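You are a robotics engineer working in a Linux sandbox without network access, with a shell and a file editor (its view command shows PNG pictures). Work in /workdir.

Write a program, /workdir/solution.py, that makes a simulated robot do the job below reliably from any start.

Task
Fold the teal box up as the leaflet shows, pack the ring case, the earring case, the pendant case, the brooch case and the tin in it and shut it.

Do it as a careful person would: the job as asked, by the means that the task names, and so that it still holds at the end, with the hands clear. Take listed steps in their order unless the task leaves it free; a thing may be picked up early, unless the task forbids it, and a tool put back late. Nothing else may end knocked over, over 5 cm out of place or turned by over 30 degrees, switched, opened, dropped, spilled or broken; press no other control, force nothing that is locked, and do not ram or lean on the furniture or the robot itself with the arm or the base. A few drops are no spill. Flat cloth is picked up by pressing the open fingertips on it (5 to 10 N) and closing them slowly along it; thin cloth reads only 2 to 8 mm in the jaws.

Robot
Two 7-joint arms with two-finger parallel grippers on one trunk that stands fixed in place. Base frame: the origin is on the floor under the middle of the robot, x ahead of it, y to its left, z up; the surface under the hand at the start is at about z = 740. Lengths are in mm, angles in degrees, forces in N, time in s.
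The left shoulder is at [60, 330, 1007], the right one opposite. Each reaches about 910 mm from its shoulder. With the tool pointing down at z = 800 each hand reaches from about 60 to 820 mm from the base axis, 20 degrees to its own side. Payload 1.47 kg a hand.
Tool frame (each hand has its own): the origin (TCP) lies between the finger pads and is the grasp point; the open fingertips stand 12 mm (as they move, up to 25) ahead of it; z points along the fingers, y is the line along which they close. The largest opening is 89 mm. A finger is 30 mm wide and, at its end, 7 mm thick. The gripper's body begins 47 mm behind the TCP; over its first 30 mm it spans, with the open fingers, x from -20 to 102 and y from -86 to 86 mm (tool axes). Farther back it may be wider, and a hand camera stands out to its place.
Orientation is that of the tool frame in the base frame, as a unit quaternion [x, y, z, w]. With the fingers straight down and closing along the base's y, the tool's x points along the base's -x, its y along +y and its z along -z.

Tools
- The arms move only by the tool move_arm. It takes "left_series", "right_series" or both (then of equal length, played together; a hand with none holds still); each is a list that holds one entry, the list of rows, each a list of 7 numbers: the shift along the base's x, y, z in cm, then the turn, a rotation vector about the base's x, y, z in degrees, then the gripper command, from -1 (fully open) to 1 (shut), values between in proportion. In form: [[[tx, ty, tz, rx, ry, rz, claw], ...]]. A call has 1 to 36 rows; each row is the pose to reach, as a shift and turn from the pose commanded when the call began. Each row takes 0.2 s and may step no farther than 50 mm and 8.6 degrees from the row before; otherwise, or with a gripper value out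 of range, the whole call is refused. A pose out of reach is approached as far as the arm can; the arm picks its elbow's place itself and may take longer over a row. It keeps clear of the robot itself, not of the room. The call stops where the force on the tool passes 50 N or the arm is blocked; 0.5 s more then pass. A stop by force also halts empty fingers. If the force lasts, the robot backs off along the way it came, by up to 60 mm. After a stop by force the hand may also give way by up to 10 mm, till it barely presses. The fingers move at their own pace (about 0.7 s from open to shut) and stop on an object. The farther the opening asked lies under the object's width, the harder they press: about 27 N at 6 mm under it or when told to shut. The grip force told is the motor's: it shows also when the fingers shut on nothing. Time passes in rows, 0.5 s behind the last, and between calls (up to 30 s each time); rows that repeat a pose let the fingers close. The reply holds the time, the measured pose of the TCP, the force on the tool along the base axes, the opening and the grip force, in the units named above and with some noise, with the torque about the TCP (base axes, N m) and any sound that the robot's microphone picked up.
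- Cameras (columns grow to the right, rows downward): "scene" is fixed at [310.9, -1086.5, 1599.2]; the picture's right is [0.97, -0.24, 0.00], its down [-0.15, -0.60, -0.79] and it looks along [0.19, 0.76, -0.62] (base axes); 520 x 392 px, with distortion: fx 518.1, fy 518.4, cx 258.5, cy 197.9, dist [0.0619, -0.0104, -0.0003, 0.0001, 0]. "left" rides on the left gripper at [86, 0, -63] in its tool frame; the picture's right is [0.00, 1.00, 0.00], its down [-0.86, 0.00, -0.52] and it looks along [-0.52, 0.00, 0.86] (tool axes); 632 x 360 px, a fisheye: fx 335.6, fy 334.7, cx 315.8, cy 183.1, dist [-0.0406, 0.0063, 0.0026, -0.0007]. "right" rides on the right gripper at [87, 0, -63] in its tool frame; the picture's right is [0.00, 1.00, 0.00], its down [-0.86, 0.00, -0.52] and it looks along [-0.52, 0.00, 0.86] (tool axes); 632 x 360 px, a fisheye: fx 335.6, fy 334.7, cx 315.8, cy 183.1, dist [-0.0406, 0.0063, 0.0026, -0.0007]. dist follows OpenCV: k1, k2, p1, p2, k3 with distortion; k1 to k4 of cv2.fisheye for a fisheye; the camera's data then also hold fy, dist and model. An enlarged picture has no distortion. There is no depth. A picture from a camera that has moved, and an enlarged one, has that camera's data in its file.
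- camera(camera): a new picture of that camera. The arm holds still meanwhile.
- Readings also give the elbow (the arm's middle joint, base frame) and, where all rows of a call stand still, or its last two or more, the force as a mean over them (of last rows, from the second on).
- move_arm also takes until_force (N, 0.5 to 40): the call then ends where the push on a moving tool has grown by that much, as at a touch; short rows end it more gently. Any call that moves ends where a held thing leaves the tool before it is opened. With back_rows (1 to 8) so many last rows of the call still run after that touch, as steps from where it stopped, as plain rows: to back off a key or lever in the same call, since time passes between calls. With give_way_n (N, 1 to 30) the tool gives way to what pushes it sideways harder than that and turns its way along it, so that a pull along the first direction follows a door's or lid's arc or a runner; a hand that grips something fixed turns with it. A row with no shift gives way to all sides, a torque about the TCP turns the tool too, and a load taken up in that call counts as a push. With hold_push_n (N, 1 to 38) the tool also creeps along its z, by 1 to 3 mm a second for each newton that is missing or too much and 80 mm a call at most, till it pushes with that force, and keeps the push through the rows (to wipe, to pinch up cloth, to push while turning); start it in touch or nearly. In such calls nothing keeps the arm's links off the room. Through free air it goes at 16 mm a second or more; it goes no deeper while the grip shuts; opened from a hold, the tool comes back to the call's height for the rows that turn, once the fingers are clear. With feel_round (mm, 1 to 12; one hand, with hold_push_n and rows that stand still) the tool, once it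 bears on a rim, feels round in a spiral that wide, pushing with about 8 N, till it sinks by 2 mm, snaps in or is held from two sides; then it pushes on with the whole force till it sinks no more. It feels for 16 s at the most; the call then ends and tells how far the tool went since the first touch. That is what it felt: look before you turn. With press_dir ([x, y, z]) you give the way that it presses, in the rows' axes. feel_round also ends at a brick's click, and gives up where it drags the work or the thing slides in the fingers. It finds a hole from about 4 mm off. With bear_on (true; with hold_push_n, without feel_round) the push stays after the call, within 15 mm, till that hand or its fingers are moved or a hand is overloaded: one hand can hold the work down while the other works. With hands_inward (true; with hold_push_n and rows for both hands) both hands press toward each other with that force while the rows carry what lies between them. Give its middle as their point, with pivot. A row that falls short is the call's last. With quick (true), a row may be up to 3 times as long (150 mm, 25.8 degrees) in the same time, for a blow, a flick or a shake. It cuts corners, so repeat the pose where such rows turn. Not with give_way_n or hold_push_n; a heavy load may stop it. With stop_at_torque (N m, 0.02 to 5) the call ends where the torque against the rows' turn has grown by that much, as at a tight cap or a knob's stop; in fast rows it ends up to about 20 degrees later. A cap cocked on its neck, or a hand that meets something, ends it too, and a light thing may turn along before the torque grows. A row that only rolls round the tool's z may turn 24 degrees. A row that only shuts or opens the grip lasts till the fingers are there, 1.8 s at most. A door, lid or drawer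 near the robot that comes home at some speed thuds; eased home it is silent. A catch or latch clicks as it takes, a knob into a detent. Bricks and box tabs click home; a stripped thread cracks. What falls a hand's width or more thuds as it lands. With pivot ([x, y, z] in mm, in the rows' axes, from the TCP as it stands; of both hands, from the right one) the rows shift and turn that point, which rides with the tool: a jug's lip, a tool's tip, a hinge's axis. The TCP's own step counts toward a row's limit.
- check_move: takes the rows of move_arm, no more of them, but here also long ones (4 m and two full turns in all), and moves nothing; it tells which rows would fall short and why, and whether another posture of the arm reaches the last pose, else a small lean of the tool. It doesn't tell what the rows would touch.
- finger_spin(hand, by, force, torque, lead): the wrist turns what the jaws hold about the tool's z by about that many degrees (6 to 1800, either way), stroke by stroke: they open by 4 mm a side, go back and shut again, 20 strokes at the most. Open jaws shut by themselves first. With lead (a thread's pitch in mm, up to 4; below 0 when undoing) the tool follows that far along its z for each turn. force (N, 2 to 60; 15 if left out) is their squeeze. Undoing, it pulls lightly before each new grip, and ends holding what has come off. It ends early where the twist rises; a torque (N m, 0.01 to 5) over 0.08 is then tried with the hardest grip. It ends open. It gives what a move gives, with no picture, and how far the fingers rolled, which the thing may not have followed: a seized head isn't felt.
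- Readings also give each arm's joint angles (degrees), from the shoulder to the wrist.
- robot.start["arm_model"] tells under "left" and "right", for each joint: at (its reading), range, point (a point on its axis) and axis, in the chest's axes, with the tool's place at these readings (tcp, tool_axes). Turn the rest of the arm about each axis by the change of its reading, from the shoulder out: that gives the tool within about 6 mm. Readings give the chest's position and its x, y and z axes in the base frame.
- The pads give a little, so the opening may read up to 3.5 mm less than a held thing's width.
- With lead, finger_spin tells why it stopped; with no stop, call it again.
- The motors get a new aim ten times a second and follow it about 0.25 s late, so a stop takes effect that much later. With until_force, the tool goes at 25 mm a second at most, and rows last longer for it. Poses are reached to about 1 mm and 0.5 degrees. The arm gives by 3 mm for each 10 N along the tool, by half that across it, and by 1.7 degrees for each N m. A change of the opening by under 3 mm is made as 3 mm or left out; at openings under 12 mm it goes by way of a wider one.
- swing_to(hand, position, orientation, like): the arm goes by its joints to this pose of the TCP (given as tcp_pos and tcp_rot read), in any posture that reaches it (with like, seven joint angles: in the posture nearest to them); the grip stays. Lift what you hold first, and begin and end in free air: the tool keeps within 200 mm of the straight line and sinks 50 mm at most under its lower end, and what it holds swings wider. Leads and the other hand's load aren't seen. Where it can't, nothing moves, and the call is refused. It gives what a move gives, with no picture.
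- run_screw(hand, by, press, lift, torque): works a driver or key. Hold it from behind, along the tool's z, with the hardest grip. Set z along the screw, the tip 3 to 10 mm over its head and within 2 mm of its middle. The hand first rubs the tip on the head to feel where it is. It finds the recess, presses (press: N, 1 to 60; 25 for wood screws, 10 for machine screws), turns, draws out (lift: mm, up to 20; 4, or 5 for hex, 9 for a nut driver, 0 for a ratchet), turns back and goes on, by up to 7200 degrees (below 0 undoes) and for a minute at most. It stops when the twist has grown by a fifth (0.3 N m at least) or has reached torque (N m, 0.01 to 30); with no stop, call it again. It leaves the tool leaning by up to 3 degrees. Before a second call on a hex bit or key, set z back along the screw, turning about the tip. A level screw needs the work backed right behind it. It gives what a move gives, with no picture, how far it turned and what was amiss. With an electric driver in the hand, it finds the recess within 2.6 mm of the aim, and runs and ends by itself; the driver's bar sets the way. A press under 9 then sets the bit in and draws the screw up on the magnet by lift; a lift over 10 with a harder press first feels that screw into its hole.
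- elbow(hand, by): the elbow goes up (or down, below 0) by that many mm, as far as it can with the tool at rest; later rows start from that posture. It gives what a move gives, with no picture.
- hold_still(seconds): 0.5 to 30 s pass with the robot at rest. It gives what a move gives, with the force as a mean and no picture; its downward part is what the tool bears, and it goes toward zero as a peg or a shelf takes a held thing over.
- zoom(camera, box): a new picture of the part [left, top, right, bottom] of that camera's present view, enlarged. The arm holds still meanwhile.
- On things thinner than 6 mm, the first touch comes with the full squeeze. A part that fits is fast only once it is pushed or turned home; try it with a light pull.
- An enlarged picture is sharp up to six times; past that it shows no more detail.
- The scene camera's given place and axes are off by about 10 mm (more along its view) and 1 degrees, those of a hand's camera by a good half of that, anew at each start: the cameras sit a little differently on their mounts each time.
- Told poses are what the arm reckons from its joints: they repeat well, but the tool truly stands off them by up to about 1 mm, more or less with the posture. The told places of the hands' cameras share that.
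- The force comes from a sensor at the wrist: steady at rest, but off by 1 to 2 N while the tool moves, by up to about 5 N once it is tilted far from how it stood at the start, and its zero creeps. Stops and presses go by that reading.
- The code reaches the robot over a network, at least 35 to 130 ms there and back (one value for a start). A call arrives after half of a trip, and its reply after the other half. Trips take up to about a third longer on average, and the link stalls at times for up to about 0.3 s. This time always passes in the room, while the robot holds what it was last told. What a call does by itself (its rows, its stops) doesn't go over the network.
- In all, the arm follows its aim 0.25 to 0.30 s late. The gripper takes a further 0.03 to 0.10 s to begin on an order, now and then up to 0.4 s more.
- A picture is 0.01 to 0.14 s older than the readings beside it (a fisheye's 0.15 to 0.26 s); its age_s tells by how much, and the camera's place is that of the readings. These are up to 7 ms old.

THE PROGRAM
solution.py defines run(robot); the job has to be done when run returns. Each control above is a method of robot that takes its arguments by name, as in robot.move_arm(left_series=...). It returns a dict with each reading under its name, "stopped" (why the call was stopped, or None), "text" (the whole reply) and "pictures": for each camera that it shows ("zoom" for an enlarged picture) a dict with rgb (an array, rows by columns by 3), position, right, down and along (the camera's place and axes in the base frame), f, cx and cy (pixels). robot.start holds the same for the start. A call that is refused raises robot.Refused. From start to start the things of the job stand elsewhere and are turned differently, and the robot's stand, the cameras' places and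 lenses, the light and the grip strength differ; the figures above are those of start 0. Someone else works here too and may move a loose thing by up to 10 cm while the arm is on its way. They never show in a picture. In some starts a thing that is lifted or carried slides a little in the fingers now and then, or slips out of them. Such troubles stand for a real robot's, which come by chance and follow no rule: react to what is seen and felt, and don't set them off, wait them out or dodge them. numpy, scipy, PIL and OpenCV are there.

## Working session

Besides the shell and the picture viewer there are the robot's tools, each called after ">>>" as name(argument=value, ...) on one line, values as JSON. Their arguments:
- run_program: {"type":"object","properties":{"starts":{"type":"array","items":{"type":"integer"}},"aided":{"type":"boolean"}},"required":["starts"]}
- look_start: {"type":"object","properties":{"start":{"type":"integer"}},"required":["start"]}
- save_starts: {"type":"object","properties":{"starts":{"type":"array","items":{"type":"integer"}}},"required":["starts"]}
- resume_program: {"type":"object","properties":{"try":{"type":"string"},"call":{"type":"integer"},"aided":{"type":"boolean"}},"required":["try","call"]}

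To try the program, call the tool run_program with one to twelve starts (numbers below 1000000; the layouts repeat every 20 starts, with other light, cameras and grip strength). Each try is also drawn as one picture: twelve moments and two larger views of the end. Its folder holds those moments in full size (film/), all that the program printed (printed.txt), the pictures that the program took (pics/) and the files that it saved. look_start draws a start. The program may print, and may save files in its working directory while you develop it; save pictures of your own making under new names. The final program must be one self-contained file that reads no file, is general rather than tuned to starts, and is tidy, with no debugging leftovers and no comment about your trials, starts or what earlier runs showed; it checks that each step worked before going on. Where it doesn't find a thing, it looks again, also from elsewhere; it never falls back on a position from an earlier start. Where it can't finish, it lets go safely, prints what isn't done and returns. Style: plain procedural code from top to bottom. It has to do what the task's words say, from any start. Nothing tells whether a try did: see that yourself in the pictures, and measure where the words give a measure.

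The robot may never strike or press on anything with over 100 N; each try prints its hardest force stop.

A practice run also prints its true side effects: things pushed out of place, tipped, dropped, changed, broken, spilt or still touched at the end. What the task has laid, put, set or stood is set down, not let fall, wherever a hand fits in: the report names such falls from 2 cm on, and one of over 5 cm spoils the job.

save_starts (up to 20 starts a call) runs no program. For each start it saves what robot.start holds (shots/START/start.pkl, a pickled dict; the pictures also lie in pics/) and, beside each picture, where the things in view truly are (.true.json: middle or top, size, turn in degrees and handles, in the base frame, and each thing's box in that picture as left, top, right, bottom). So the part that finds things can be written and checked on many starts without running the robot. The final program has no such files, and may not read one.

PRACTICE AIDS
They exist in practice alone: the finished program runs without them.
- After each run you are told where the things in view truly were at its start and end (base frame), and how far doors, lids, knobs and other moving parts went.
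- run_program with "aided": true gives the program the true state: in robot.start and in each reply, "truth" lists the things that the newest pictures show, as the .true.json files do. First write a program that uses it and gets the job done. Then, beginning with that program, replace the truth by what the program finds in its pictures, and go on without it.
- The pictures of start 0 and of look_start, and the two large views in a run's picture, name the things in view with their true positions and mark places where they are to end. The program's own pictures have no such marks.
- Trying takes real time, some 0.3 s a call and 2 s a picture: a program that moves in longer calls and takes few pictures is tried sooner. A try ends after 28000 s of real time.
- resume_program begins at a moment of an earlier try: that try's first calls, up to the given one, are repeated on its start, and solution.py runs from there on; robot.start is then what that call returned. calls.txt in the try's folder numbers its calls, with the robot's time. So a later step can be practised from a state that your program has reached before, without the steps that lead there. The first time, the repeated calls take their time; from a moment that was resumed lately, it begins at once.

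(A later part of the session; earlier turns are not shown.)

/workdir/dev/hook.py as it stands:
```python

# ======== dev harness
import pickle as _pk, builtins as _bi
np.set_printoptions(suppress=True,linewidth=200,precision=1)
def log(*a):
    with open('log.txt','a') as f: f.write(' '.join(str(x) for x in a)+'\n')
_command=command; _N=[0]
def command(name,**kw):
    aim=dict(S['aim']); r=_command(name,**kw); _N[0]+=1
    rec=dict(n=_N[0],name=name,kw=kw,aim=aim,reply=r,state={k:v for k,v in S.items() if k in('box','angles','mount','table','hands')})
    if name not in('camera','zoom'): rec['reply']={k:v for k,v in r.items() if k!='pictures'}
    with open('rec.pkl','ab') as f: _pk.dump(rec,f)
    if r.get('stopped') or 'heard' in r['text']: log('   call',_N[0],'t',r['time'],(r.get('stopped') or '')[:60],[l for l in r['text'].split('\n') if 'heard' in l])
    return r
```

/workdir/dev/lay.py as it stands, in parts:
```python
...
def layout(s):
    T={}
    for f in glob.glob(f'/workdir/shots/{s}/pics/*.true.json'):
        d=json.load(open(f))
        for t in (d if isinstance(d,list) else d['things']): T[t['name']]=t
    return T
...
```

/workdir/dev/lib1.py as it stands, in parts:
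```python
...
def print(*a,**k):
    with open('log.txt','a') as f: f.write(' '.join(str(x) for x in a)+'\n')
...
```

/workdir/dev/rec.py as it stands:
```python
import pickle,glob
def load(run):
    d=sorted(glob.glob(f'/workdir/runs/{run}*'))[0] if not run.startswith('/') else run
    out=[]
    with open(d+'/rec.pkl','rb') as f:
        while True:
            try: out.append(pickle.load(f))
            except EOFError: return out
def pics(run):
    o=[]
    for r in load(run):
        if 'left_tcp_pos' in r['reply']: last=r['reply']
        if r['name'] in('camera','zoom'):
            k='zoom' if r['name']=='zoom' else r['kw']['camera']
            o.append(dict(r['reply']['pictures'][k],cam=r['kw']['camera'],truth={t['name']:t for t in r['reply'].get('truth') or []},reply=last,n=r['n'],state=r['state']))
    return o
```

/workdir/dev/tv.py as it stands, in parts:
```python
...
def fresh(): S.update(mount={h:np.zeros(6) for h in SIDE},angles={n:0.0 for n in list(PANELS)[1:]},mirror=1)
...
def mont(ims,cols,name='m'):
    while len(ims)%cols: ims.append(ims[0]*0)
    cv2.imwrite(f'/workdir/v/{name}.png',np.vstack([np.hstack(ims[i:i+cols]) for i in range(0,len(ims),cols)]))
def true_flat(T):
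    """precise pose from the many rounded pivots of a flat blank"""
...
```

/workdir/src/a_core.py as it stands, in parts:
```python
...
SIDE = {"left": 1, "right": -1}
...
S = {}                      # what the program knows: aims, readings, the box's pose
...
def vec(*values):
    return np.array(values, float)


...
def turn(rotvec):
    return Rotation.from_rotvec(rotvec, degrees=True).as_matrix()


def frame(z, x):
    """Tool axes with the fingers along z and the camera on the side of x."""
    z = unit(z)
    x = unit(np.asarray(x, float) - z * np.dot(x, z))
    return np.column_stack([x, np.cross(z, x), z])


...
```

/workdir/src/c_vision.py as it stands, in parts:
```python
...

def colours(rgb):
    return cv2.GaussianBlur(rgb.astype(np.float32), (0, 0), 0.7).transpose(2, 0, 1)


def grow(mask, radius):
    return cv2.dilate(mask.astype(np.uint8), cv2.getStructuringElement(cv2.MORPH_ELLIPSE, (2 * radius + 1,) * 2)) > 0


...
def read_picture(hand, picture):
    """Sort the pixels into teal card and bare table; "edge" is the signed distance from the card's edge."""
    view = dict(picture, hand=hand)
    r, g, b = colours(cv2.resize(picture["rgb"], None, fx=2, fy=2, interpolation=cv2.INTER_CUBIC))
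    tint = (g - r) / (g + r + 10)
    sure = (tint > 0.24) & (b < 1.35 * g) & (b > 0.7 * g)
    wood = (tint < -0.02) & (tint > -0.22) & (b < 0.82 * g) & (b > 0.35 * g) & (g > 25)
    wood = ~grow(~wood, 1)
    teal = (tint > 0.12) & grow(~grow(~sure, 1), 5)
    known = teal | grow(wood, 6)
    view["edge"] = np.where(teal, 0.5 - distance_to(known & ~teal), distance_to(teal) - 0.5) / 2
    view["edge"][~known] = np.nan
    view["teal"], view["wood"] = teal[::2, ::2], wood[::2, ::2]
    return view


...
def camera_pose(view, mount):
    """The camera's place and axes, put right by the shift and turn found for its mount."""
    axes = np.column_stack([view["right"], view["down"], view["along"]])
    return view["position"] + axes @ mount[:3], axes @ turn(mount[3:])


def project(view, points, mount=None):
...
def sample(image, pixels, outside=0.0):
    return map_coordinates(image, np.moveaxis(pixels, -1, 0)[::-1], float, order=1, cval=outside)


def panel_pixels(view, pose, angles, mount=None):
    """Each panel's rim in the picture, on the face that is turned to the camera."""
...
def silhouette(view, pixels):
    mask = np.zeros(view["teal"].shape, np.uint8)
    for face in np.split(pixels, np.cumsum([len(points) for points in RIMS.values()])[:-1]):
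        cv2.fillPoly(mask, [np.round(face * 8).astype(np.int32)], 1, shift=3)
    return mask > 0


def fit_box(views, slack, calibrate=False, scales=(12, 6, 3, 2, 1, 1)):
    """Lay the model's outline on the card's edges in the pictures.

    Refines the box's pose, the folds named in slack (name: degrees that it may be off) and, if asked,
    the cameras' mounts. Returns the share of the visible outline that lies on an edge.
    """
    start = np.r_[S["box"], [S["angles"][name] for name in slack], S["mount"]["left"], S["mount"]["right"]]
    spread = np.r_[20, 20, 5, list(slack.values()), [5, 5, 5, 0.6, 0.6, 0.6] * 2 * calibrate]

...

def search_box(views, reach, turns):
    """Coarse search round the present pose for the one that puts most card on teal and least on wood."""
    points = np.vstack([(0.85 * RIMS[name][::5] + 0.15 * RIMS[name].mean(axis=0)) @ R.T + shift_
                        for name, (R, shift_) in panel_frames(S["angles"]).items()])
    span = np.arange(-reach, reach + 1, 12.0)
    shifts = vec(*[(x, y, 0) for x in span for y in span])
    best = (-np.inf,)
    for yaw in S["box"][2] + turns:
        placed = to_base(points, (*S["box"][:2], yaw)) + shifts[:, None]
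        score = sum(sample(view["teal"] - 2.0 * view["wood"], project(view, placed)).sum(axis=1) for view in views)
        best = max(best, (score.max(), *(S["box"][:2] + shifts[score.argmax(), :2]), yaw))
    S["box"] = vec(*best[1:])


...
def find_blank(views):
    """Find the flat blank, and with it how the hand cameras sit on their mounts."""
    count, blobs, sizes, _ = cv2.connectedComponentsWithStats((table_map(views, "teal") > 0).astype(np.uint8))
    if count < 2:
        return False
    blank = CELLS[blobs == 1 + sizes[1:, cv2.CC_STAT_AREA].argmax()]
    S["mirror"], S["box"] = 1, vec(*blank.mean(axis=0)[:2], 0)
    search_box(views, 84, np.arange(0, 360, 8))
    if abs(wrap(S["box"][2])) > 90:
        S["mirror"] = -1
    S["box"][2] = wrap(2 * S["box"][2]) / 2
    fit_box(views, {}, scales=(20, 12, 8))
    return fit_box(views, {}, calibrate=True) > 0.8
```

```bash
cd /workdir && cat > /tmp/t6.py <<'EOF'
exec(open('/workdir/dev/tv.py').read())
for s in (2,16):
    P=pics(f'039_start{s}')
    for v in P[:8]:
        h=v['cam']; r=v['reply']; p=vec(*r[h+'_tcp_pos']); R=Rotation.from_quat(r[h+'_tcp_rot']).as_matrix()
        A=np.column_stack([v["right"], v["down"], v["along"]]); A0=frame((-.517,0,.856),(0,1,0))
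        print(s,h,R.T@(v['position']-p),A.T@(p-v['position']),Rotation.from_matrix(R.T@A@A0.T).as_rotvec(degrees=True),r[h+'_tcp_rot'])
EOF
python3 /tmp/t6.py 2>&1 | grep -v Warn
```

```text
2 left [ 86.69   0.27 -63.58] [-0.22 41.27 99.27] [ 0.05 -0.04 -0.01] [-0.707, 0.707, 0.001, -0.002]
2 left [ 86.26   0.12 -63.28] [ 0.   40.95 98.82] [ 0.04 -0.1   0.05] [-0.147, 0.989, 0.002, -0.001]
2 left [ 86.13  -0.07 -63.43] [ 0.08 40.96 98.82] [ 0.03  0.01 -0.02] [1.0, 0.0, 0.001, 0.001]
2 left [ 85.97  -0.19 -63.54] [ 0.11 40.63 98.88] [-0.01 -0.07 -0.04] [0.707, 0.707, 0.001, -0.002]
2 right [ 86.61  -0.11 -63.02] [ 0.12 41.57 98.72] [-0.06  0.01  0.05] [0.707, 0.707, 0.0, 0.001]
2 right [ 86.65   0.81 -62.83] [-0.68 41.4  98.7 ] [-0.01 -0.17  0.09] [0.144, 0.99, 0.001, -0.002]
2 right [ 85.67  -0.73 -62.87] [ 0.75 40.96 98.06] [-0.01  0.07  0.02] [1.0, 0.0, -0.001, -0.001]
2 right [ 85.6    0.62 -63.  ] [-0.52 40.74 98.16] [0.03 0.03 0.05] [0.707, -0.707, 0.001, -0.001]
16 left [ 86.28  -0.   -63.76] [-0.11 41.02 99.13] [-0.09  0.07 -0.01] [-0.707, 0.708, -0.002, 0.0]
16 left [ 86.36  -0.43 -63.6 ] [ 0.52 40.98 99.11] [-0.01 -0.04  0.07] [-0.145, 0.989, 0.0, 0.0]
16 left [ 85.83   0.34 -63.43] [-0.36 40.56 98.71] [ 0.06 -0.07 -0.06] [1.0, -0.002, 0.001, 0.003]
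16 left [ 85.63   0.15 -63.76] [-0.09 40.4  98.82] [0.03 0.04 0.01] [0.708, 0.706, -0.001, 0.002]
16 right [ 87.4   -0.12 -62.5 ] [ 0.23 42.5  98.69] [ 0.11 -0.   -0.01] [0.707, 0.707, 0.001, 0.001]
16 right [ 87.11   0.92 -62.67] [-0.76 42.24 98.64] [0.06 0.05 0.05] [0.145, 0.989, 0.0, 0.001]
16 right [ 86.    -0.83 -62.8 ] [ 0.9  41.15 98.22] [-0.01 -0.    0.05] [1.0, 0.001, 0.0, 0.0]
16 right [ 85.58   0.54 -62.66] [-0.59 40.88 97.87] [-0.06  0.01  0.01] [0.708, -0.706, 0.001, 0.001]
```

```bash
cd /workdir && python3 - <<'EOF'
s=open('/workdir/src/c_vision.py').read()
a=s.index('def fit_box'); b=s.index('def search_box')
s=s[:a]+'''def fingertip_pixel(views):
    """Where the shut fingers end in the pictures of one hand: they are what stays dark in all of them."""
    bright = np.max([colours(view["rgb"]).mean(axis=0) for view in views], axis=0)[160:300, 250:380]
    dark = bright < np.median(bright[-10:, 50:80]) + 35
    top = np.flatnonzero(dark.sum(axis=1) < 18).max(initial=0) + 1
    return vec(250 + np.nonzero(dark[top + 4:top + 14])[1].mean(), 159.5 + top)


def fit_box(views, slack, tips=(), scales=(12, 6, 3, 2, 1, 1)):
    """Lay the model's outline on the card's edges in the pictures.

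    Refines the box's pose and the folds named in slack (name: degrees that it may be off); with tips
    (for each hand a view and its fingertip's pixel) also the cameras' mounts.
    Returns the share of the visible outline that lies on an edge.
    """
    start = np.r_[S["box"], [S["angles"][name] for name in slack], S["mount"]["left"], S["mount"]["right"]]
    spread = np.r_[20, 20, 5, list(slack.values()), [5, 5, 5, 0.6, 0.6, 0.6] * len(tips)]

    def unpack(x):
        return x[:3], {**S["angles"], **dict(zip(slack, x[3:]))}, {"left": x[-12:-6], "right": x[-6:]}

    def outline(x):
        pose, angles, mounts = unpack(x)
        return [panel_pixels(view, pose, angles, mounts[view["hand"]]) for view in views]

    def misses(x, outer):
        mounts = unpack(x)[2]
        return np.concatenate(
            [project(view, view["position"] + view["axes"] @ TIP_FROM_CAMERA, mounts[view["hand"]]) - pixel
             for view, pixel in tips] +
            [sample(view["edge"], 2 * pixels[chosen] + 0.5, np.nan)
             for view, pixels, chosen in zip(views, outline(x), outer)])

    x = start.copy()
    steps = np.eye(len(x))[:len(spread)] * np.clip(spread / 8, 0.1, 0.5)[:, None]
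    steps[2] /= 3
    for scale in scales:
        outer = [sample(grow(~grow(silhouette(view, pixels), 2), 3), pixels) > 0.2
                 for view, pixels in zip(views, outline(x))]
        miss = misses(x, outer)
        slopes = np.column_stack([(misses(x + step, outer) - misses(x - step, outer)) / (2 * step.sum())
                                  for step in steps])
        seen = np.isfinite(miss + slopes.sum(axis=1))
        miss, slopes = miss[seen], slopes[seen]
        weights = 0.5 / (1 + (miss / scale) ** 2) ** 2
        weights[:2 * len(tips)] = 10
        x[:len(spread)] -= np.linalg.solve(slopes.T * weights @ slopes + np.diag(spread ** -2.0),
                                           slopes.T * weights @ miss + (x - start)[:len(spread)] / spread ** 2)
    S["box"], S["angles"], S["mount"] = unpack(x)
    return np.sum(abs(miss) < 2) / max(len(miss), 30)


'''+s[b:]
s=s.replace('''    view = dict(picture, hand=hand)
''','''    view = dict(picture, hand=hand, axes=np.column_stack([picture[key] for key in ("right", "down", "along")]))
''').replace('''    axes = np.column_stack([view["right"], view["down"], view["along"]])
    return view["position"] + axes @ mount[:3], axes @ turn(mount[3:])''','''    return view["position"] + view["axes"] @ mount[:3], view["axes"] @ turn(mount[3:])''')
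s=s.replace('''    return fit_box(views, {}, calibrate=True) > 0.8''','''    own = [[view for view in views if view["hand"] == hand] for hand in SIDE]
    return fit_box(views, {}, [(group[0], fingertip_pixel(group)) for group in own]) > 0.7''')
s=s.replace("def colours(rgb)",'''TIP_FROM_CAMERA = vec(0, 18.2, 112)     # the end of the shut fingers, in a hand camera's axes


def colours(rgb)''')
s=s.replace("(b > 0.35 * g) & (g > 25)","(b > 0.35 * g) & (g > 40)")
open('/workdir/src/c_vision.py','w').write(s)
EOF
cat > /tmp/t2.py <<'EOF'
exec(open('/workdir/dev/tv.py').read())
for s in (1,2,5,12,16,18):
    P=pics(f'039_start{s}' if s!=1 else '/workdir/runs/039_start1'); fresh(); t=time.time()
    V=[read_picture(p['cam'],p) for p in P[:8]]; t1=time.time()
    ok=find_blank(V); T={}
    for p in P: T.update(p['truth'])
    print(s,ok,S['box']-true_flat(T),S['mount']['left'],S['mount']['right'],fit_box(V,{},scales=(1,)))
    if s in(1,18):
        ims=[]
        for v in V[2:4]+V[6:8]:
            im=np.ascontiguousarray(v['rgb'][:,:,::-1]); im[v['wood']]=im[v['wood']]*[0,.6,1]; im[v['teal']]=im[v['teal']]*[1,.5,1]; ims.append(im)
        if s==1: A=ims
        else: mont(A[:2]+ims,2)
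EOF
python3 /tmp/t2.py
```

```text
1 True [-0.98 -0.51  0.09] [ 5.42  4.93 -1.8   0.63 -0.01 -0.23] [-1.37  6.98  3.09  0.18 -0.33  0.09] 0.8849372384937239
2 True [-0.14 -2.29 -0.42] [-1.25 -0.17 -5.75 -0.23  0.22  0.29] [-1.58  1.46  4.44 -0.03 -0.19  0.3 ] 0.984375
5 True [ 0.74 -0.43  0.07] [  1.89   4.83 -12.76  -0.02   0.02  -0.26] [ 0.49 -0.47  5.74 -0.81  0.21  0.06] 0.9510791366906475
12 True [ 0.72  0.29 -0.1 ] [ 7.41 -0.64  1.84 -0.01  0.19 -0.12] [ 1.96 -3.06 -6.04 -0.03 -0.13  0.02] 0.9747191011235955
16 True [-0.77  0.25  0.04] [-4.14 -0.47  4.31  0.55  0.3   0.52] [-6.86  8.34 -6.87 -0.72  0.36 -0.08] 0.9576612903225806
18 True [ 0.81 -0.58  0.13] [ 2.45  0.45 -0.31 -0.32  0.26 -0.55] [ 4.35  2.08 -2.57 -0.4   0.04  0.  ] 0.8580246913580247
```

View /workdir/v/m.png

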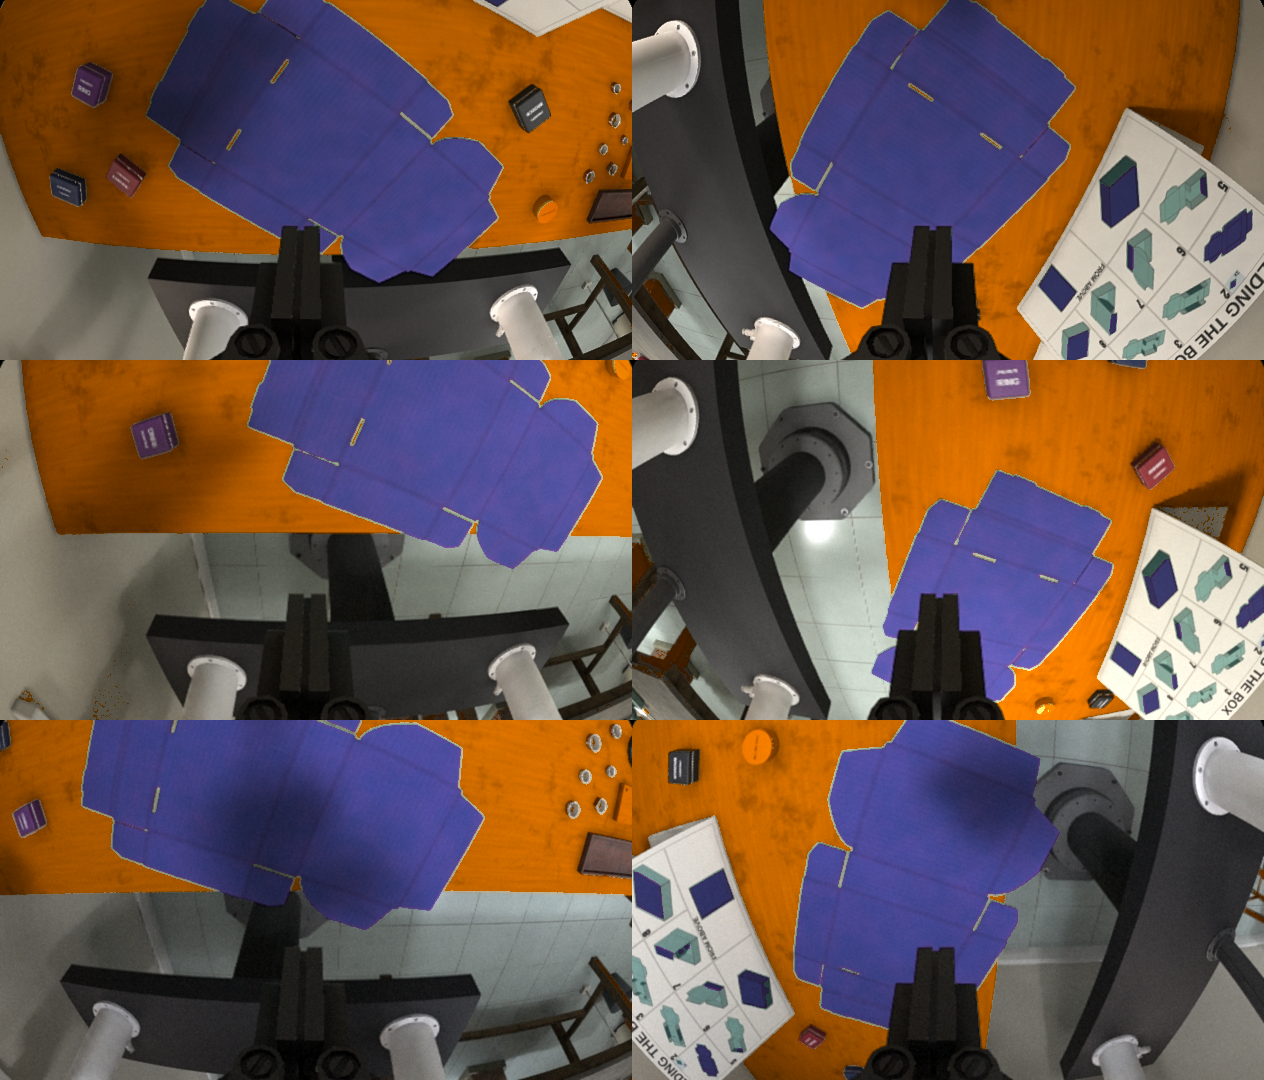

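```bash
cd /workdir
python3 - <<'EOF'
import sys; sys.path.insert(0,'dev')
from lay import *
for n in ('ring case','earring case','pendant case','brooch case','tin'):
    c=np.array([layout(s)[n]['centre'] for s in range(20) if n in layout(s)]); print(n,len(c),c.min(0),c.max(0),layout(0).get(n,{}).get('size'))
EOF
cat src/a_core.py dev/hook.py dev/s1.py > solution.py
```

```text
ring case 20 [339. 226. 756.] [735. 507. 756.] [46.0, 46.0, 32.0]
earring case 20 [260. 229. 753.] [770. 507. 753.] [55.0, 42.0, 26.0]
pendant case 20 [384.  92. 753.] [821. 560. 753.] [70.0, 46.0, 26.0]
brooch case 20 [ 317. -498.  754.] [ 864. -178.  754.] [50.0, 50.0, 28.0]
tin 20 [ 325. -505.  752.] [ 742. -221.  752.] [47.0, 47.0, 24.0]
```

>>> run_program(starts=[0,3,4,6,7,8,9], aided=true)

```text
start 0: the program ran to its end; ended at 31 s after 24 calls; force stops 0; side effects: none; picture: runs/040_start0/film.png
truly, at the start (base frame, mm): teal box middle [536.0, 15.0, 741.0], turned 177.0 degrees; ring case middle [496.0, 320.0, 756.0], turned 15.0 degrees; teal box inside top [536.0, 14.0, 743.0], turned 177.0 degrees; earring case middle [749.0, 296.0, 753.0], turned 25.0 degrees; pendant case middle [498.0, 411.0, 753.0], turned 91.0 degrees; brooch case middle [573.0, -449.0, 754.0], turned -118.0 degrees; tin middle [664.0, -342.0, 752.0], turned 113.0 degrees; teal box inner wall middle [544.0, 190.0, 741.0], turned to -0.0 degrees (shut 90.0, open 0.0); teal box wall top middle [542.0, 158.0, 741.0], turned to -0.0 degrees (shut 90.0, open 0.0); teal box right front ear middle [410.0, 129.0, 741.0], turned to -0.0 degrees (shut 90.0, open 0.0); teal box front wall middle [541.0, 126.0, 741.0], turned to -0.0 degrees (shut 90.0, open 0.0); teal box right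 lid wing middle [407.0, -199.0, 741.0], turned to 0.0 degrees (shut 90.0, open 0.0); teal box right back ear middle [401.0, -86.0, 741.0], turned to 0.0 degrees (shut 90.0, open 0.0); teal box lid middle [526.0, -201.0, 741.0], turned to 0.0 degrees (shut 90.0, open 0.0); teal box back wall middle [531.0, -95.0, 741.0], turned to -0.0 degrees (shut 90.0, open 0.0); teal box left front ear middle [671.0, 117.0, 741.0], turned to -0.0 degrees (shut 90.0, open 0.0)
truly, at the end (base frame, mm): teal box middle [536.0, 15.0, 741.0], turned 177.0 degrees; ring case middle [496.0, 320.0, 756.0], turned 15.0 degrees; teal box inside top [536.0, 14.0, 743.0], turned 177.0 degrees; earring case middle [749.0, 296.0, 753.0], turned 25.0 degrees; pendant case middle [498.0, 411.0, 753.0], turned 91.0 degrees; brooch case middle [573.0, -449.0, 754.0], turned -118.0 degrees; tin middle [664.0, -342.0, 752.0], turned 113.0 degrees; teal box lid flap middle [522.0, -301.0, 741.0], turned to 0.0 degrees (shut 90.0, open 0.0); teal box lid middle [526.0, -201.0, 741.0], turned to 0.0 degrees (shut 90.0, open 0.0); teal box inner wall middle [544.0, 190.0, 741.0], turned to -0.0 degrees (shut 90.0, open 0.0); teal box right lid wing middle [407.0, -199.0, 741.0], turned to 0.0 degrees (shut 90.0, open 0.0); teal box wall top middle [542.0, 158.0, 741.0], turned to -0.0 degrees (shut 90.0, open 0.0); teal box front wall middle [541.0, 126.0, 741.0], turned to -0.0 degrees (shut 90.0, open 0.0); teal box right front ear middle [410.0, 129.0, 741.0], turned to -0.0 degrees (shut 90.0, open 0.0); teal box back wall middle [531.0, -95.0, 741.0], turned to -0.0 degrees (shut 90.0, open 0.0); teal box left lid wing middle [646.0, -209.0, 741.0], turned to 0.0 degrees (shut 90.0, open 0.0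)
truly, parts that move: teal box inner wall turns from 90 (shut) to 0 (open) degrees: -0 at the start, -0 to -0 on the way, -0 at the end; teal box wall top turns from 90 (shut) to 0 (open) degrees: -0 at the start, -0 to -0 on the way, -0 at the end; teal box right front ear turns from 90 (shut) to 0 (open) degrees: -0 at the start, -0 to -0 on the way, -0 at the end; teal box front wall turns from 90 (shut) to 0 (open) degrees: -0 at the start, -0 to -0 on the way, -0 at the end; teal box right lid wing turns from 90 (shut) to 0 (open) degrees: 0 at the start, 0 to 0 on the way, 0 at the end; teal box right back ear turns from 90 (shut) to 0 (open) degrees: 0 at the start, 0 to 0 on the way, 0 at the end; teal box lid turns from 90 (shut) to 0 (open) degrees: 0 at the start, 0 to 0 on the way, 0 at the end; teal box back wall turns from 90 (shut) to 0 (open) degrees: -0 at the start, -0 to -0 on the way, -0 at the end

start 3: the program ran to its end; ended at 29 s after 24 calls; force stops 0; side effects: none; picture: runs/040_start3/film.png
truly, at the start (base frame, mm): teal box middle [400.0, 26.0, 741.0], turned 165.0 degrees; ring case middle [444.0, 294.0, 756.0], turned -102.0 degrees; teal box inside top [400.0, 24.0, 743.0], turned 165.0 degrees; earring case middle [288.0, 250.0, 753.0], turned -154.0 degrees; pendant case middle [439.0, 450.0, 753.0], turned 26.0 degrees; brooch case middle [353.0, -396.0, 754.0], turned -38.0 degrees; tin middle [625.0, -221.0, 752.0], turned -44.0 degrees; teal box left back ear middle [499.0, -111.0, 741.0], turned to 0.0 degrees (shut 90.0, open 0.0); teal box left side middle [527.0, -8.0, 741.0], turned to 0.0 degrees (shut 90.0, open 0.0); teal box back wall middle [372.0, -81.0, 741.0], turned to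 -0.0 degrees (shut 90.0, open 0.0); teal box left lid wing middle [459.0, -217.0, 741.0], turned to 0.0 degrees (shut 90.0, open 0.0); teal box inner wall middle [445.0, 195.0, 741.0], turned to -0.0 degrees (shut 90.0, open 0.0); teal box wall top middle [437.0, 164.0, 741.0], turned to -0.0 degrees (shut 90.0, open 0.0); teal box lid middle [345.0, -183.0, 741.0], turned to 0.0 degrees (shut 90.0, open 0.0); teal box front wall middle [429.0, 133.0, 741.0], turned to -0.0 degrees (shut 90.0, open 0.0); teal box right front ear middle [302.0, 164.0, 741.0], turned to -0.0 degrees (shut 90.0, open 0.0)
truly, at the end (base frame, mm): teal box middle [400.0, 26.0, 741.0], turned 165.0 degrees; ring case middle [444.0, 294.0, 756.0], turned -102.0 degrees; teal box inside top [400.0, 24.0, 743.0], turned 165.0 degrees; earring case middle [288.0, 250.0, 753.0], turned -154.0 degrees; pendant case middle [439.0, 450.0, 753.0], turned 26.0 degrees; brooch case middle [353.0, -396.0, 754.0], turned -38.0 degrees; tin middle [625.0, -221.0, 752.0], turned -44.0 degrees; teal box left lid wing middle [459.0, -217.0, 741.0], turned to 0.0 degrees (shut 90.0, open 0.0); teal box inner wall middle [445.0, 195.0, 741.0], turned to -0.0 degrees (shut 90.0, open 0.0); teal box wall top middle [437.0, 164.0, 741.0], turned to -0.0 degrees (shut 90.0, open 0.0); teal box front wall middle [429.0, 133.0, 741.0], turned to -0.0 degrees (shut 90.0, open 0.0); teal box left back ear middle [499.0, -111.0, 741.0], turned to 0.0 degrees (shut 90.0, open 0.0); teal box lid middle [345.0, -183.0, 741.0], turned to 0.0 degrees (shut 90.0, open 0.0); teal box lid flap middle [319.0, -281.0, 741.0], turned to 0.0 degrees (shut 90.0, open 0.0); teal box left front ear middle [554.0, 97.0, 741.0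], turned to -0.0 degrees (shut 90.0, open 0.0); teal box right front ear middle [302.0, 164.0, 741.0], turned to -0.0 degrees (shut 90.0, open 0.0)
truly, parts that move: teal box left back ear turns from 90 (shut) to 0 (open) degrees: 0 at the start, 0 to 0 on the way, 0 at the end; teal box left side turns from 90 (shut) to 0 (open) degrees: 0 at the start, 0 to 0 on the way, 0 at the end; teal box back wall turns from 90 (shut) to 0 (open) degrees: -0 at the start, -0 to -0 on the way, -0 at the end; teal box left lid wing turns from 90 (shut) to 0 (open) degrees: 0 at the start, 0 to 0 on the way, 0 at the end; teal box inner wall turns from 90 (shut) to 0 (open) degrees: -0 at the start, -0 to -0 on the way, -0 at the end; teal box wall top turns from 90 (shut) to 0 (open) degrees: -0 at the start, -0 to -0 on the way, -0 at the end; teal box lid turns from 90 (shut) to 0 (open) degrees: 0 at the start, 0 to 0 on the way, 0 at the end; teal box front wall turns from 90 (shut) to 0 (open) degrees: -0 at the start, -0 to -0 on the way, -0 at the end

start 4: the program ran to its end; ended at 29 s after 24 calls; force stops 0; side effects: none; picture: runs/040_start4/film.png
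truly, at the start (base frame, mm): teal box middle [460.0, -3.0, 741.0], turned 177.0 degrees; ring case middle [637.0, 226.0, 756.0], turned -110.0 degrees; teal box inside top [460.0, -5.0, 743.0], turned 177.0 degrees; earring case middle [371.0, 267.0, 753.0], turned 66.0 degrees; pendant case middle [543.0, 330.0, 753.0], turned 66.0 degrees; brooch case middle [317.0, -428.0, 754.0], turned -131.0 degrees; tin middle [581.0, -401.0, 752.0], turned -26.0 degrees; teal box left lid wing middle [568.0, -229.0, 741.0], turned to 0.0 degrees (shut 90.0, open 0.0); teal box lid flap middle [443.0, -320.0, 741.0], turned to 0.0 degrees (shut 90.0, open 0.0); teal box lid middle [449.0, -219.0, 741.0], turned to 0.0 degrees (shut 90.0, open 0.0); teal box left back ear middle [585.0, -117.0, 741.0], turned to 0.0 degrees (shut 90.0, open 0.0); teal box back wall middle [454.0, -114.0, 741.0], turned to -0.0 degrees (shut 90.0, open 0.0); teal box right front ear middle [335.0, 111.0, 741.0], turned to -0.0 degrees (shut 90.0, open 0.0); filigree ring middle [573.0, -530.0, 745.0], turned -95.0 degrees; teal box wall top middle [467.0, 140.0, 741.0], turned to -0.0 degrees (shut 90.0, open 0.0); leaflet middle [756.0, -72.0, 873.0], turned -86.0 degrees
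truly, at the end (base frame, mm): teal box middle [460.0, -3.0, 741.0], turned 177.0 degrees; ring case middle [637.0, 226.0, 756.0], turned -110.0 degrees; teal box inside top [460.0, -5.0, 743.0], turned 177.0 degrees; earring case middle [371.0, 267.0, 753.0], turned 66.0 degrees; pendant case middle [543.0, 330.0, 753.0], turned 66.0 degrees; brooch case middle [317.0, -428.0, 754.0], turned -131.0 degrees; tin middle [581.0, -401.0, 752.0], turned -26.0 degrees; teal box lid middle [449.0, -219.0, 741.0], turned to 0.0 degrees (shut 90.0, open 0.0); teal box lid flap middle [443.0, -320.0, 741.0], turned to 0.0 degrees (shut 90.0, open 0.0); teal box inner wall middle [469.0, 172.0, 741.0], turned to -0.0 degrees (shut 90.0, open 0.0); teal box left lid wing middle [568.0, -229.0, 741.0], turned to 0.0 degrees (shut 90.0, open 0.0); teal box wall top middle [467.0, 140.0, 741.0], turned to -0.0 degrees (shut 90.0, open 0.0); teal box back wall middle [454.0, -114.0, 741.0], turned to -0.0 degrees (shut 90.0, open 0.0); teal box front wall middle [466.0, 108.0, 741.0], turned to -0.0 degrees (shut 90.0, open 0.0); teal box right lid wing middle [329.0, -216.0, 741.0], turned to 0.0 degrees (shut 90.0, open 0.0); teal box left back ear middle [585.0, -117.0, 741.0], turned to 0.0 degrees (shut 90.0, open 0.0)
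truly, parts that move: teal box left lid wing turns from 90 (shut) to 0 (open) degrees: 0 at the start, 0 to 0 on the way, 0 at the end; teal box lid flap turns from 90 (shut) to 0 (open) degrees: 0 at the start, 0 to 0 on the way, 0 at the end; teal box lid turns from 90 (shut) to 0 (open) degrees: 0 at the start, 0 to 0 on the way, 0 at the end; teal box left back ear turns from 90 (shut) to 0 (open) degrees: 0 at the start, 0 to 0 on the way, 0 at the end; teal box back wall turns from 90 (shut) to 0 (open) degrees: -0 at the start, -0 to -0 on the way, -0 at the end; teal box right front ear turns from 90 (shut) to 0 (open) degrees: -0 at the start, -0 to -0 on the way, -0 at the end; teal box wall top turns from 90 (shut) to 0 (open) degrees: -0 at the start, -0 to -0 on the way, -0 at the end; teal box front wall turns from 90 (shut) to 0 (open) degrees: -0 at the start, -0 to -0 on the way, -0 at the end

start 6: the program ran to its end; ended at 32 s after 24 calls; force stops 0; side effects: none; picture: runs/040_start6/film.png
truly, at the start (base frame, mm): teal box middle [469.0, 32.0, 741.0], turned -170.0 degrees; ring case middle [411.0, 324.0, 756.0], turned 31.0 degrees; teal box inside top [469.0, 30.0, 743.0], turned -170.0 degrees; earring case middle [678.0, 279.0, 753.0], turned -80.0 degrees; pendant case middle [483.0, 422.0, 753.0], turned 101.0 degrees; brooch case middle [647.0, -339.0, 754.0], turned -13.0 degrees; tin middle [653.0, -247.0, 752.0], turned -63.0 degrees; rough signet middle [467.0, -595.0, 745.0], turned 64.0 degrees; filigree ring middle [530.0, -605.0, 745.0], turned -28.0 degrees; plain band middle [507.0, -540.0, 745.0], turned -162.0 degrees; filigree ring middle [450.0, -525.0, 745.0], turned -3.0 degrees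; filigree ring middle [565.0, -550.0, 745.0], turned -70.0 degrees; filigree ring middle [600.0, -605.0, 745.0], turned 131.0 degrees; file tray middle [380.0, -710.0, 747.0], turned -90.0 degrees; teal box inner wall middle [438.0, 204.0, 741.0], turned to -0.0 degrees (shut 90.0, open 0.0); teal box wall top middle [444.0, 173.0, 741.0], turned to -0.0 degrees (shut 90.0, open 0.0)
truly, at the end (base frame, mm): teal box middle [469.0, 32.0, 741.0], turned -170.0 degrees; ring case middle [411.0, 324.0, 756.0], turned 31.0 degrees; teal box inside top [469.0, 30.0, 743.0], turned -170.0 degrees; earring case middle [678.0, 279.0, 753.0], turned -80.0 degrees; pendant case middle [483.0, 422.0, 753.0], turned 101.0 degrees; brooch case middle [647.0, -339.0, 754.0], turned -13.0 degrees; tin middle [653.0, -247.0, 752.0], turned -63.0 degrees; teal box lid flap middle [523.0, -280.0, 741.0], turned to 0.0 degrees (shut 90.0, open 0.0); teal box inner wall middle [438.0, 204.0, 741.0], turned to -0.0 degrees (shut 90.0, open 0.0); teal box lid middle [506.0, -181.0, 741.0], turned to 0.0 degrees (shut 90.0, open 0.0); teal box wall top middle [444.0, 173.0, 741.0], turned to -0.0 degrees (shut 90.0, open 0.0); teal box right lid wing middle [389.0, -205.0, 741.0], turned to 0.0 degrees (shut 90.0, open 0.0); teal box front wall middle [450.0, 141.0, 741.0], turned to -0.0 degrees (shut 90.0, open 0.0); teal box left front ear middle [579.0, 161.0, 741.0], turned to -0.0 degrees (shut 90.0, open 0.0); teal box left lid wing middle [624.0, -164.0, 741.0], turned to 0.0 degrees (shut 90.0, open 0.0); teal box back wall middle [488.0, -77.0, 741.0], turned to -0.0 degrees (shut 90.0, open 0.0)
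truly, parts that move: teal box inner wall turns from 90 (shut) to 0 (open) degrees: -0 at the start, -0 to -0 on the way, -0 at the end; teal box wall top turns from 90 (shut) to 0 (open) degrees: -0 at the start, -0 to -0 on the way, -0 at the end; teal box front wall turns from 90 (shut) to 0 (open) degrees: -0 at the start, -0 to -0 on the way, -0 at the end; teal box right lid wing turns from 90 (shut) to 0 (open) degrees: 0 at the start, 0 to 0 on the way, 0 at the end; teal box lid flap turns from 90 (shut) to 0 (open) degrees: 0 at the start, 0 to 0 on the way, 0 at the end; teal box lid turns from 90 (shut) to 0 (open) degrees: 0 at the start, 0 to 0 on the way, 0 at the end; teal box right front ear turns from 90 (shut) to 0 (open) degrees: -0 at the start, -0 to -0 on the way, -0 at the end; teal box right side turns from 90 (shut) to 0 (open) degrees: 0 at the start, 0 to 0 on the way, 0 at the end

start 7: the program ran to its end; ended at 30 s after 24 calls; force stops 0; side effects: none; picture: runs/040_start7/film.png
truly, at the start (base frame, mm): teal box middle [437.0, 48.0, 741.0], turned -167.0 degrees; ring case middle [443.0, 479.0, 756.0], turned -6.0 degrees; teal box inside top [437.0, 46.0, 743.0], turned -167.0 degrees; earring case middle [617.0, 229.0, 753.0], turned -26.0 degrees; pendant case middle [685.0, 365.0, 753.0], turned 107.0 degrees; brooch case middle [419.0, -348.0, 754.0], turned 108.0 degrees; tin middle [552.0, -414.0, 752.0], turned 148.0 degrees; teal box back wall middle [462.0, -60.0, 741.0], turned to -0.0 degrees (shut 90.0, open 0.0); teal box lid middle [486.0, -163.0, 741.0], turned to 0.0 degrees (shut 90.0, open 0.0); teal box left lid wing middle [603.0, -139.0, 741.0], turned to 0.0 degrees (shut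 90.0, open 0.0); teal box left back ear middle [588.0, -27.0, 741.0], turned to 0.0 degrees (shut 90.0, open 0.0); teal box right lid wing middle [370.0, -193.0, 741.0], turned to 0.0 degrees (shut 90.0, open 0.0); teal box inner wall middle [397.0, 219.0, 741.0], turned to -0.0 degrees (shut 90.0, open 0.0); teal box left front ear middle [540.0, 182.0, 741.0], turned to -0.0 degrees (shut 90.0, open 0.0); teal box wall top middle [404.0, 188.0, 741.0], turned to -0.0 degrees (shut 90.0, open 0.0); teal box right back ear middle [334.0, -86.0, 741.0], turned to 0.0 degrees (shut 90.0, open 0.0)
truly, at the end (base frame, mm): teal box middle [437.0, 48.0, 741.0], turned -167.0 degrees; ring case middle [443.0, 479.0, 756.0], turned -6.0 degrees; teal box inside top [437.0, 46.0, 743.0], turned -167.0 degrees; earring case middle [617.0, 229.0, 753.0], turned -26.0 degrees; pendant case middle [685.0, 365.0, 753.0], turned 107.0 degrees; brooch case middle [419.0, -348.0, 754.0], turned 108.0 degrees; tin middle [552.0, -414.0, 752.0], turned 148.0 degrees; teal box lid flap middle [509.0, -261.0, 741.0], turned to 0.0 degrees (shut 90.0, open 0.0); teal box inner wall middle [397.0, 219.0, 741.0], turned to -0.0 degrees (shut 90.0, open 0.0); teal box lid middle [486.0, -163.0, 741.0], turned to 0.0 degrees (shut 90.0, open 0.0); teal box left front ear middle [540.0, 182.0, 741.0], turned to -0.0 degrees (shut 90.0, open 0.0); teal box wall top middle [404.0, 188.0, 741.0], turned to -0.0 degrees (shut 90.0, open 0.0); teal box front wall middle [412.0, 156.0, 741.0], turned to -0.0 degrees (shut 90.0, open 0.0); teal box right lid wing middle [370.0, -193.0, 741.0], turned to 0.0 degrees (shut 90.0, open 0.0); teal box left lid wing middle [603.0, -139.0, 741.0],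 turned to 0.0 degrees (shut 90.0, open 0.0); teal box back wall middle [462.0, -60.0, 741.0], turned to -0.0 degrees (shut 90.0, open 0.0)
truly, parts that move: teal box back wall turns from 90 (shut) to 0 (open) degrees: -0 at the start, -0 to -0 on the way, -0 at the end; teal box lid turns from 90 (shut) to 0 (open) degrees: 0 at the start, 0 to 0 on the way, 0 at the end; teal box left lid wing turns from 90 (shut) to 0 (open) degrees: 0 at the start, 0 to 0 on the way, 0 at the end; teal box left back ear turns from 90 (shut) to 0 (open) degrees: 0 at the start, 0 to 0 on the way, 0 at the end; teal box right lid wing turns from 90 (shut) to 0 (open) degrees: 0 at the start, 0 to 0 on the way, 0 at the end; teal box inner wall turns from 90 (shut) to 0 (open) degrees: -0 at the start, -0 to -0 on the way, -0 at the end; teal box left front ear turns from 90 (shut) to 0 (open) degrees: -0 at the start, -0 to -0 on the way, -0 at the end; teal box wall top turns from 90 (shut) to 0 (open) degrees: -0 at the start, -0 to -0 on the way, -0 at the end

start 8: the program ran to its end; ended at 30 s after 24 calls; force stops 0; side effects: none; picture: runs/040_start8/film.png
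truly, at the start (base frame, mm): teal box middle [459.0, 77.0, 741.0], turned 149.0 degrees; ring case middle [541.0, 325.0, 756.0], turned 97.0 degrees; teal box inside top [458.0, 76.0, 743.0], turned 149.0 degrees; earring case middle [349.0, 383.0, 753.0], turned 30.0 degrees; pendant case middle [709.0, 295.0, 753.0], turned -10.0 degrees; brooch case middle [451.0, -358.0, 754.0], turned 22.0 degrees; tin middle [561.0, -358.0, 752.0], turned -71.0 degrees; teal box left lid wing middle [447.0, -173.0, 741.0], turned to 0.0 degrees (shut 90.0, open 0.0); teal box left back ear middle [515.0, -82.0, 741.0], turned to 0.0 degrees (shut 90.0, open 0.0); teal box lid middle [347.0, -108.0, 741.0], turned to 0.0 degrees (shut 90.0, open 0.0); teal box back wall middle [401.0, -18.0, 741.0], turned to -0.0 degrees (shut 90.0, open 0.0); teal box right front ear middle [403.0, 237.0, 741.0], turned to -0.0 degrees (shut 90.0, open 0.0); teal box lid flap middle [295.0, -194.0, 741.0], turned to 0.0 degrees (shut 90.0, open 0.0); teal box right side middle [347.0, 145.0, 741.0], turned to 0.0 degrees (shut 90.0, open 0.0); teal box left side middle [571.0, 10.0, 741.0], turned to 0.0 degrees (shut 90.0, open 0.0); teal box front wall middle [516.0, 172.0, 741.0], turned to -0.0 degrees (shut 90.0, open 0.0)
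truly, at the end (base frame, mm): teal box middle [459.0, 77.0, 741.0], turned 149.0 degrees; ring case middle [541.0, 325.0, 756.0], turned 97.0 degrees; teal box inside top [458.0, 76.0, 743.0], turned 149.0 degrees; earring case middle [349.0, 383.0, 753.0], turned 30.0 degrees; pendant case middle [709.0, 295.0, 753.0], turned -10.0 degrees; brooch case middle [451.0, -358.0, 754.0], turned 22.0 degrees; tin middle [561.0, -358.0, 752.0], turned -71.0 degrees; teal box inner wall middle [549.0, 227.0, 741.0], turned to -0.0 degrees (shut 90.0, open 0.0); teal box wall top middle [533.0, 200.0, 741.0], turned to -0.0 degrees (shut 90.0, open 0.0); teal box right front ear middle [403.0, 237.0, 741.0], turned to -0.0 degrees (shut 90.0, open 0.0); teal box left lid wing middle [447.0, -173.0, 741.0], turned to 0.0 degrees (shut 90.0, open 0.0); teal box front wall middle [516.0, 172.0, 741.0], turned to -0.0 degrees (shut 90.0, open 0.0); teal box right side middle [347.0, 145.0, 741.0], turned to 0.0 degrees (shut 90.0, open 0.0); teal box left back ear middle [515.0, -82.0, 741.0], turned to 0.0 degrees (shut 90.0, open 0.0); teal box lid flap middle [295.0, -194.0, 741.0], turned to 0.0 degrees (shut 90.0, open 0.0); teal box lid middle [347.0, -108.0, 741.0], turned to 0.0 degrees (shut 90.0, open 0.0)
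truly, parts that move: teal box left lid wing turns from 90 (shut) to 0 (open) degrees: 0 at the start, 0 to 0 on the way, 0 at the end; teal box left back ear turns from 90 (shut) to 0 (open) degrees: 0 at the start, 0 to 0 on the way, 0 at the end; teal box lid turns from 90 (shut) to 0 (open) degrees: 0 at the start, 0 to 0 on the way, 0 at the end; teal box back wall turns from 90 (shut) to 0 (open) degrees: -0 at the start, -0 to -0 on the way, -0 at the end; teal box right front ear turns from 90 (shut) to 0 (open) degrees: -0 at the start, -0 to -0 on the way, -0 at the end; teal box lid flap turns from 90 (shut) to 0 (open) degrees: 0 at the start, 0 to 0 on the way, 0 at the end; teal box right side turns from 90 (shut) to 0 (open) degrees: 0 at the start, 0 to 0 on the way, 0 at the end; teal box left side turns from 90 (shut) to 0 (open) degrees: 0 at the start, 0 to 0 on the way, 0 at the end

start 9: the program ran to its end; ended at 32 s after 24 calls; force stops 0; side effects: none; picture: runs/040_start9/film.png
truly, at the start (base frame, mm): teal box middle [440.0, 136.0, 741.0], turned -177.0 degrees; ring case middle [339.0, 507.0, 756.0], turned -158.0 degrees; teal box inside top [441.0, 134.0, 743.0], turned -177.0 degrees; earring case middle [260.0, 360.0, 753.0], turned -21.0 degrees; pendant case middle [582.0, 417.0, 753.0], turned -13.0 degrees; brooch case middle [378.0, -307.0, 754.0], turned 80.0 degrees; tin middle [503.0, -321.0, 752.0], turned 11.0 degrees; teal box back wall middle [446.0, 25.0, 741.0], turned to -0.0 degrees (shut 90.0, open 0.0); teal box lid middle [451.0, -80.0, 741.0], turned to 0.0 degrees (shut 90.0, open 0.0); teal box left back ear middle [576.0, 35.0, 741.0], turned to 0.0 degrees (shut 90.0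, open 0.0); teal box left lid wing middle [571.0, -77.0, 741.0], turned to 0.0 degrees (shut 90.0, open 0.0); teal box inner wall middle [432.0, 311.0, 741.0], turned to -0.0 degrees (shut 90.0, open 0.0); teal box right back ear middle [315.0, 22.0, 741.0], turned to 0.0 degrees (shut 90.0, open 0.0); teal box right lid wing middle [332.0, -89.0, 741.0], turned to 0.0 degrees (shut 90.0, open 0.0); teal box wall top middle [433.0, 279.0, 741.0], turned to -0.0 degrees (shut 90.0, open 0.0); teal box lid flap middle [456.0, -181.0, 741.0], turned to 0.0 degrees (shut 90.0, open 0.0)
truly, at the end (base frame, mm): teal box middle [440.0, 136.0, 741.0], turned -177.0 degrees; ring case middle [339.0, 507.0, 756.0], turned -158.0 degrees; teal box inside top [441.0, 134.0, 743.0], turned -177.0 degrees; earring case middle [260.0, 360.0, 753.0], turned -21.0 degrees; pendant case middle [582.0, 417.0, 753.0], turned -13.0 degrees; brooch case middle [378.0, -307.0, 754.0], turned 80.0 degrees; tin middle [503.0, -321.0, 752.0], turned 11.0 degrees; teal box front wall middle [435.0, 247.0, 741.0], turned to -0.0 degrees (shut 90.0, open 0.0); teal box wall top middle [433.0, 279.0, 741.0], turned to -0.0 degrees (shut 90.0, open 0.0); teal box inner wall middle [432.0, 311.0, 741.0], turned to -0.0 degrees (shut 90.0, open 0.0); teal box lid flap middle [456.0, -181.0, 741.0], turned to 0.0 degrees (shut 90.0, open 0.0); teal box left front ear middle [565.0, 250.0, 741.0], turned to -0.0 degrees (shut 90.0, open 0.0); teal box left side middle [571.0, 143.0, 741.0], turned to 0.0 degrees (shut 90.0, open 0.0); filigree ring middle [523.0, -430.0, 745.0], turned -95.0 degrees; teal box right front ear middle [305.0, 237.0, 741.0], turned to -0.0 degrees (shut 90.0, open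 0.0); teal box lid middle [451.0, -80.0, 741.0], turned to 0.0 degrees (shut 90.0, open 0.0)
truly, parts that move: teal box back wall turns from 90 (shut) to 0 (open) degrees: -0 at the start, -0 to -0 on the way, -0 at the end; teal box lid turns from 90 (shut) to 0 (open) degrees: 0 at the start, 0 to 0 on the way, 0 at the end; teal box left back ear turns from 90 (shut) to 0 (open) degrees: 0 at the start, 0 to 0 on the way, 0 at the end; teal box left lid wing turns from 90 (shut) to 0 (open) degrees: 0 at the start, 0 to 0 on the way, 0 at the end; teal box inner wall turns from 90 (shut) to 0 (open) degrees: -0 at the start, -0 to -0 on the way, -0 at the end; teal box right back ear turns from 90 (shut) to 0 (open) degrees: 0 at the start, 0 to 0 on the way, 0 at the end; teal box right lid wing turns from 90 (shut) to 0 (open) degrees: 0 at the start, 0 to 0 on the way, 0 at the end; teal box wall top turns from 90 (shut) to 0 (open) degrees: -0 at the start, -0 to -0 on the way, -0 at the end
```

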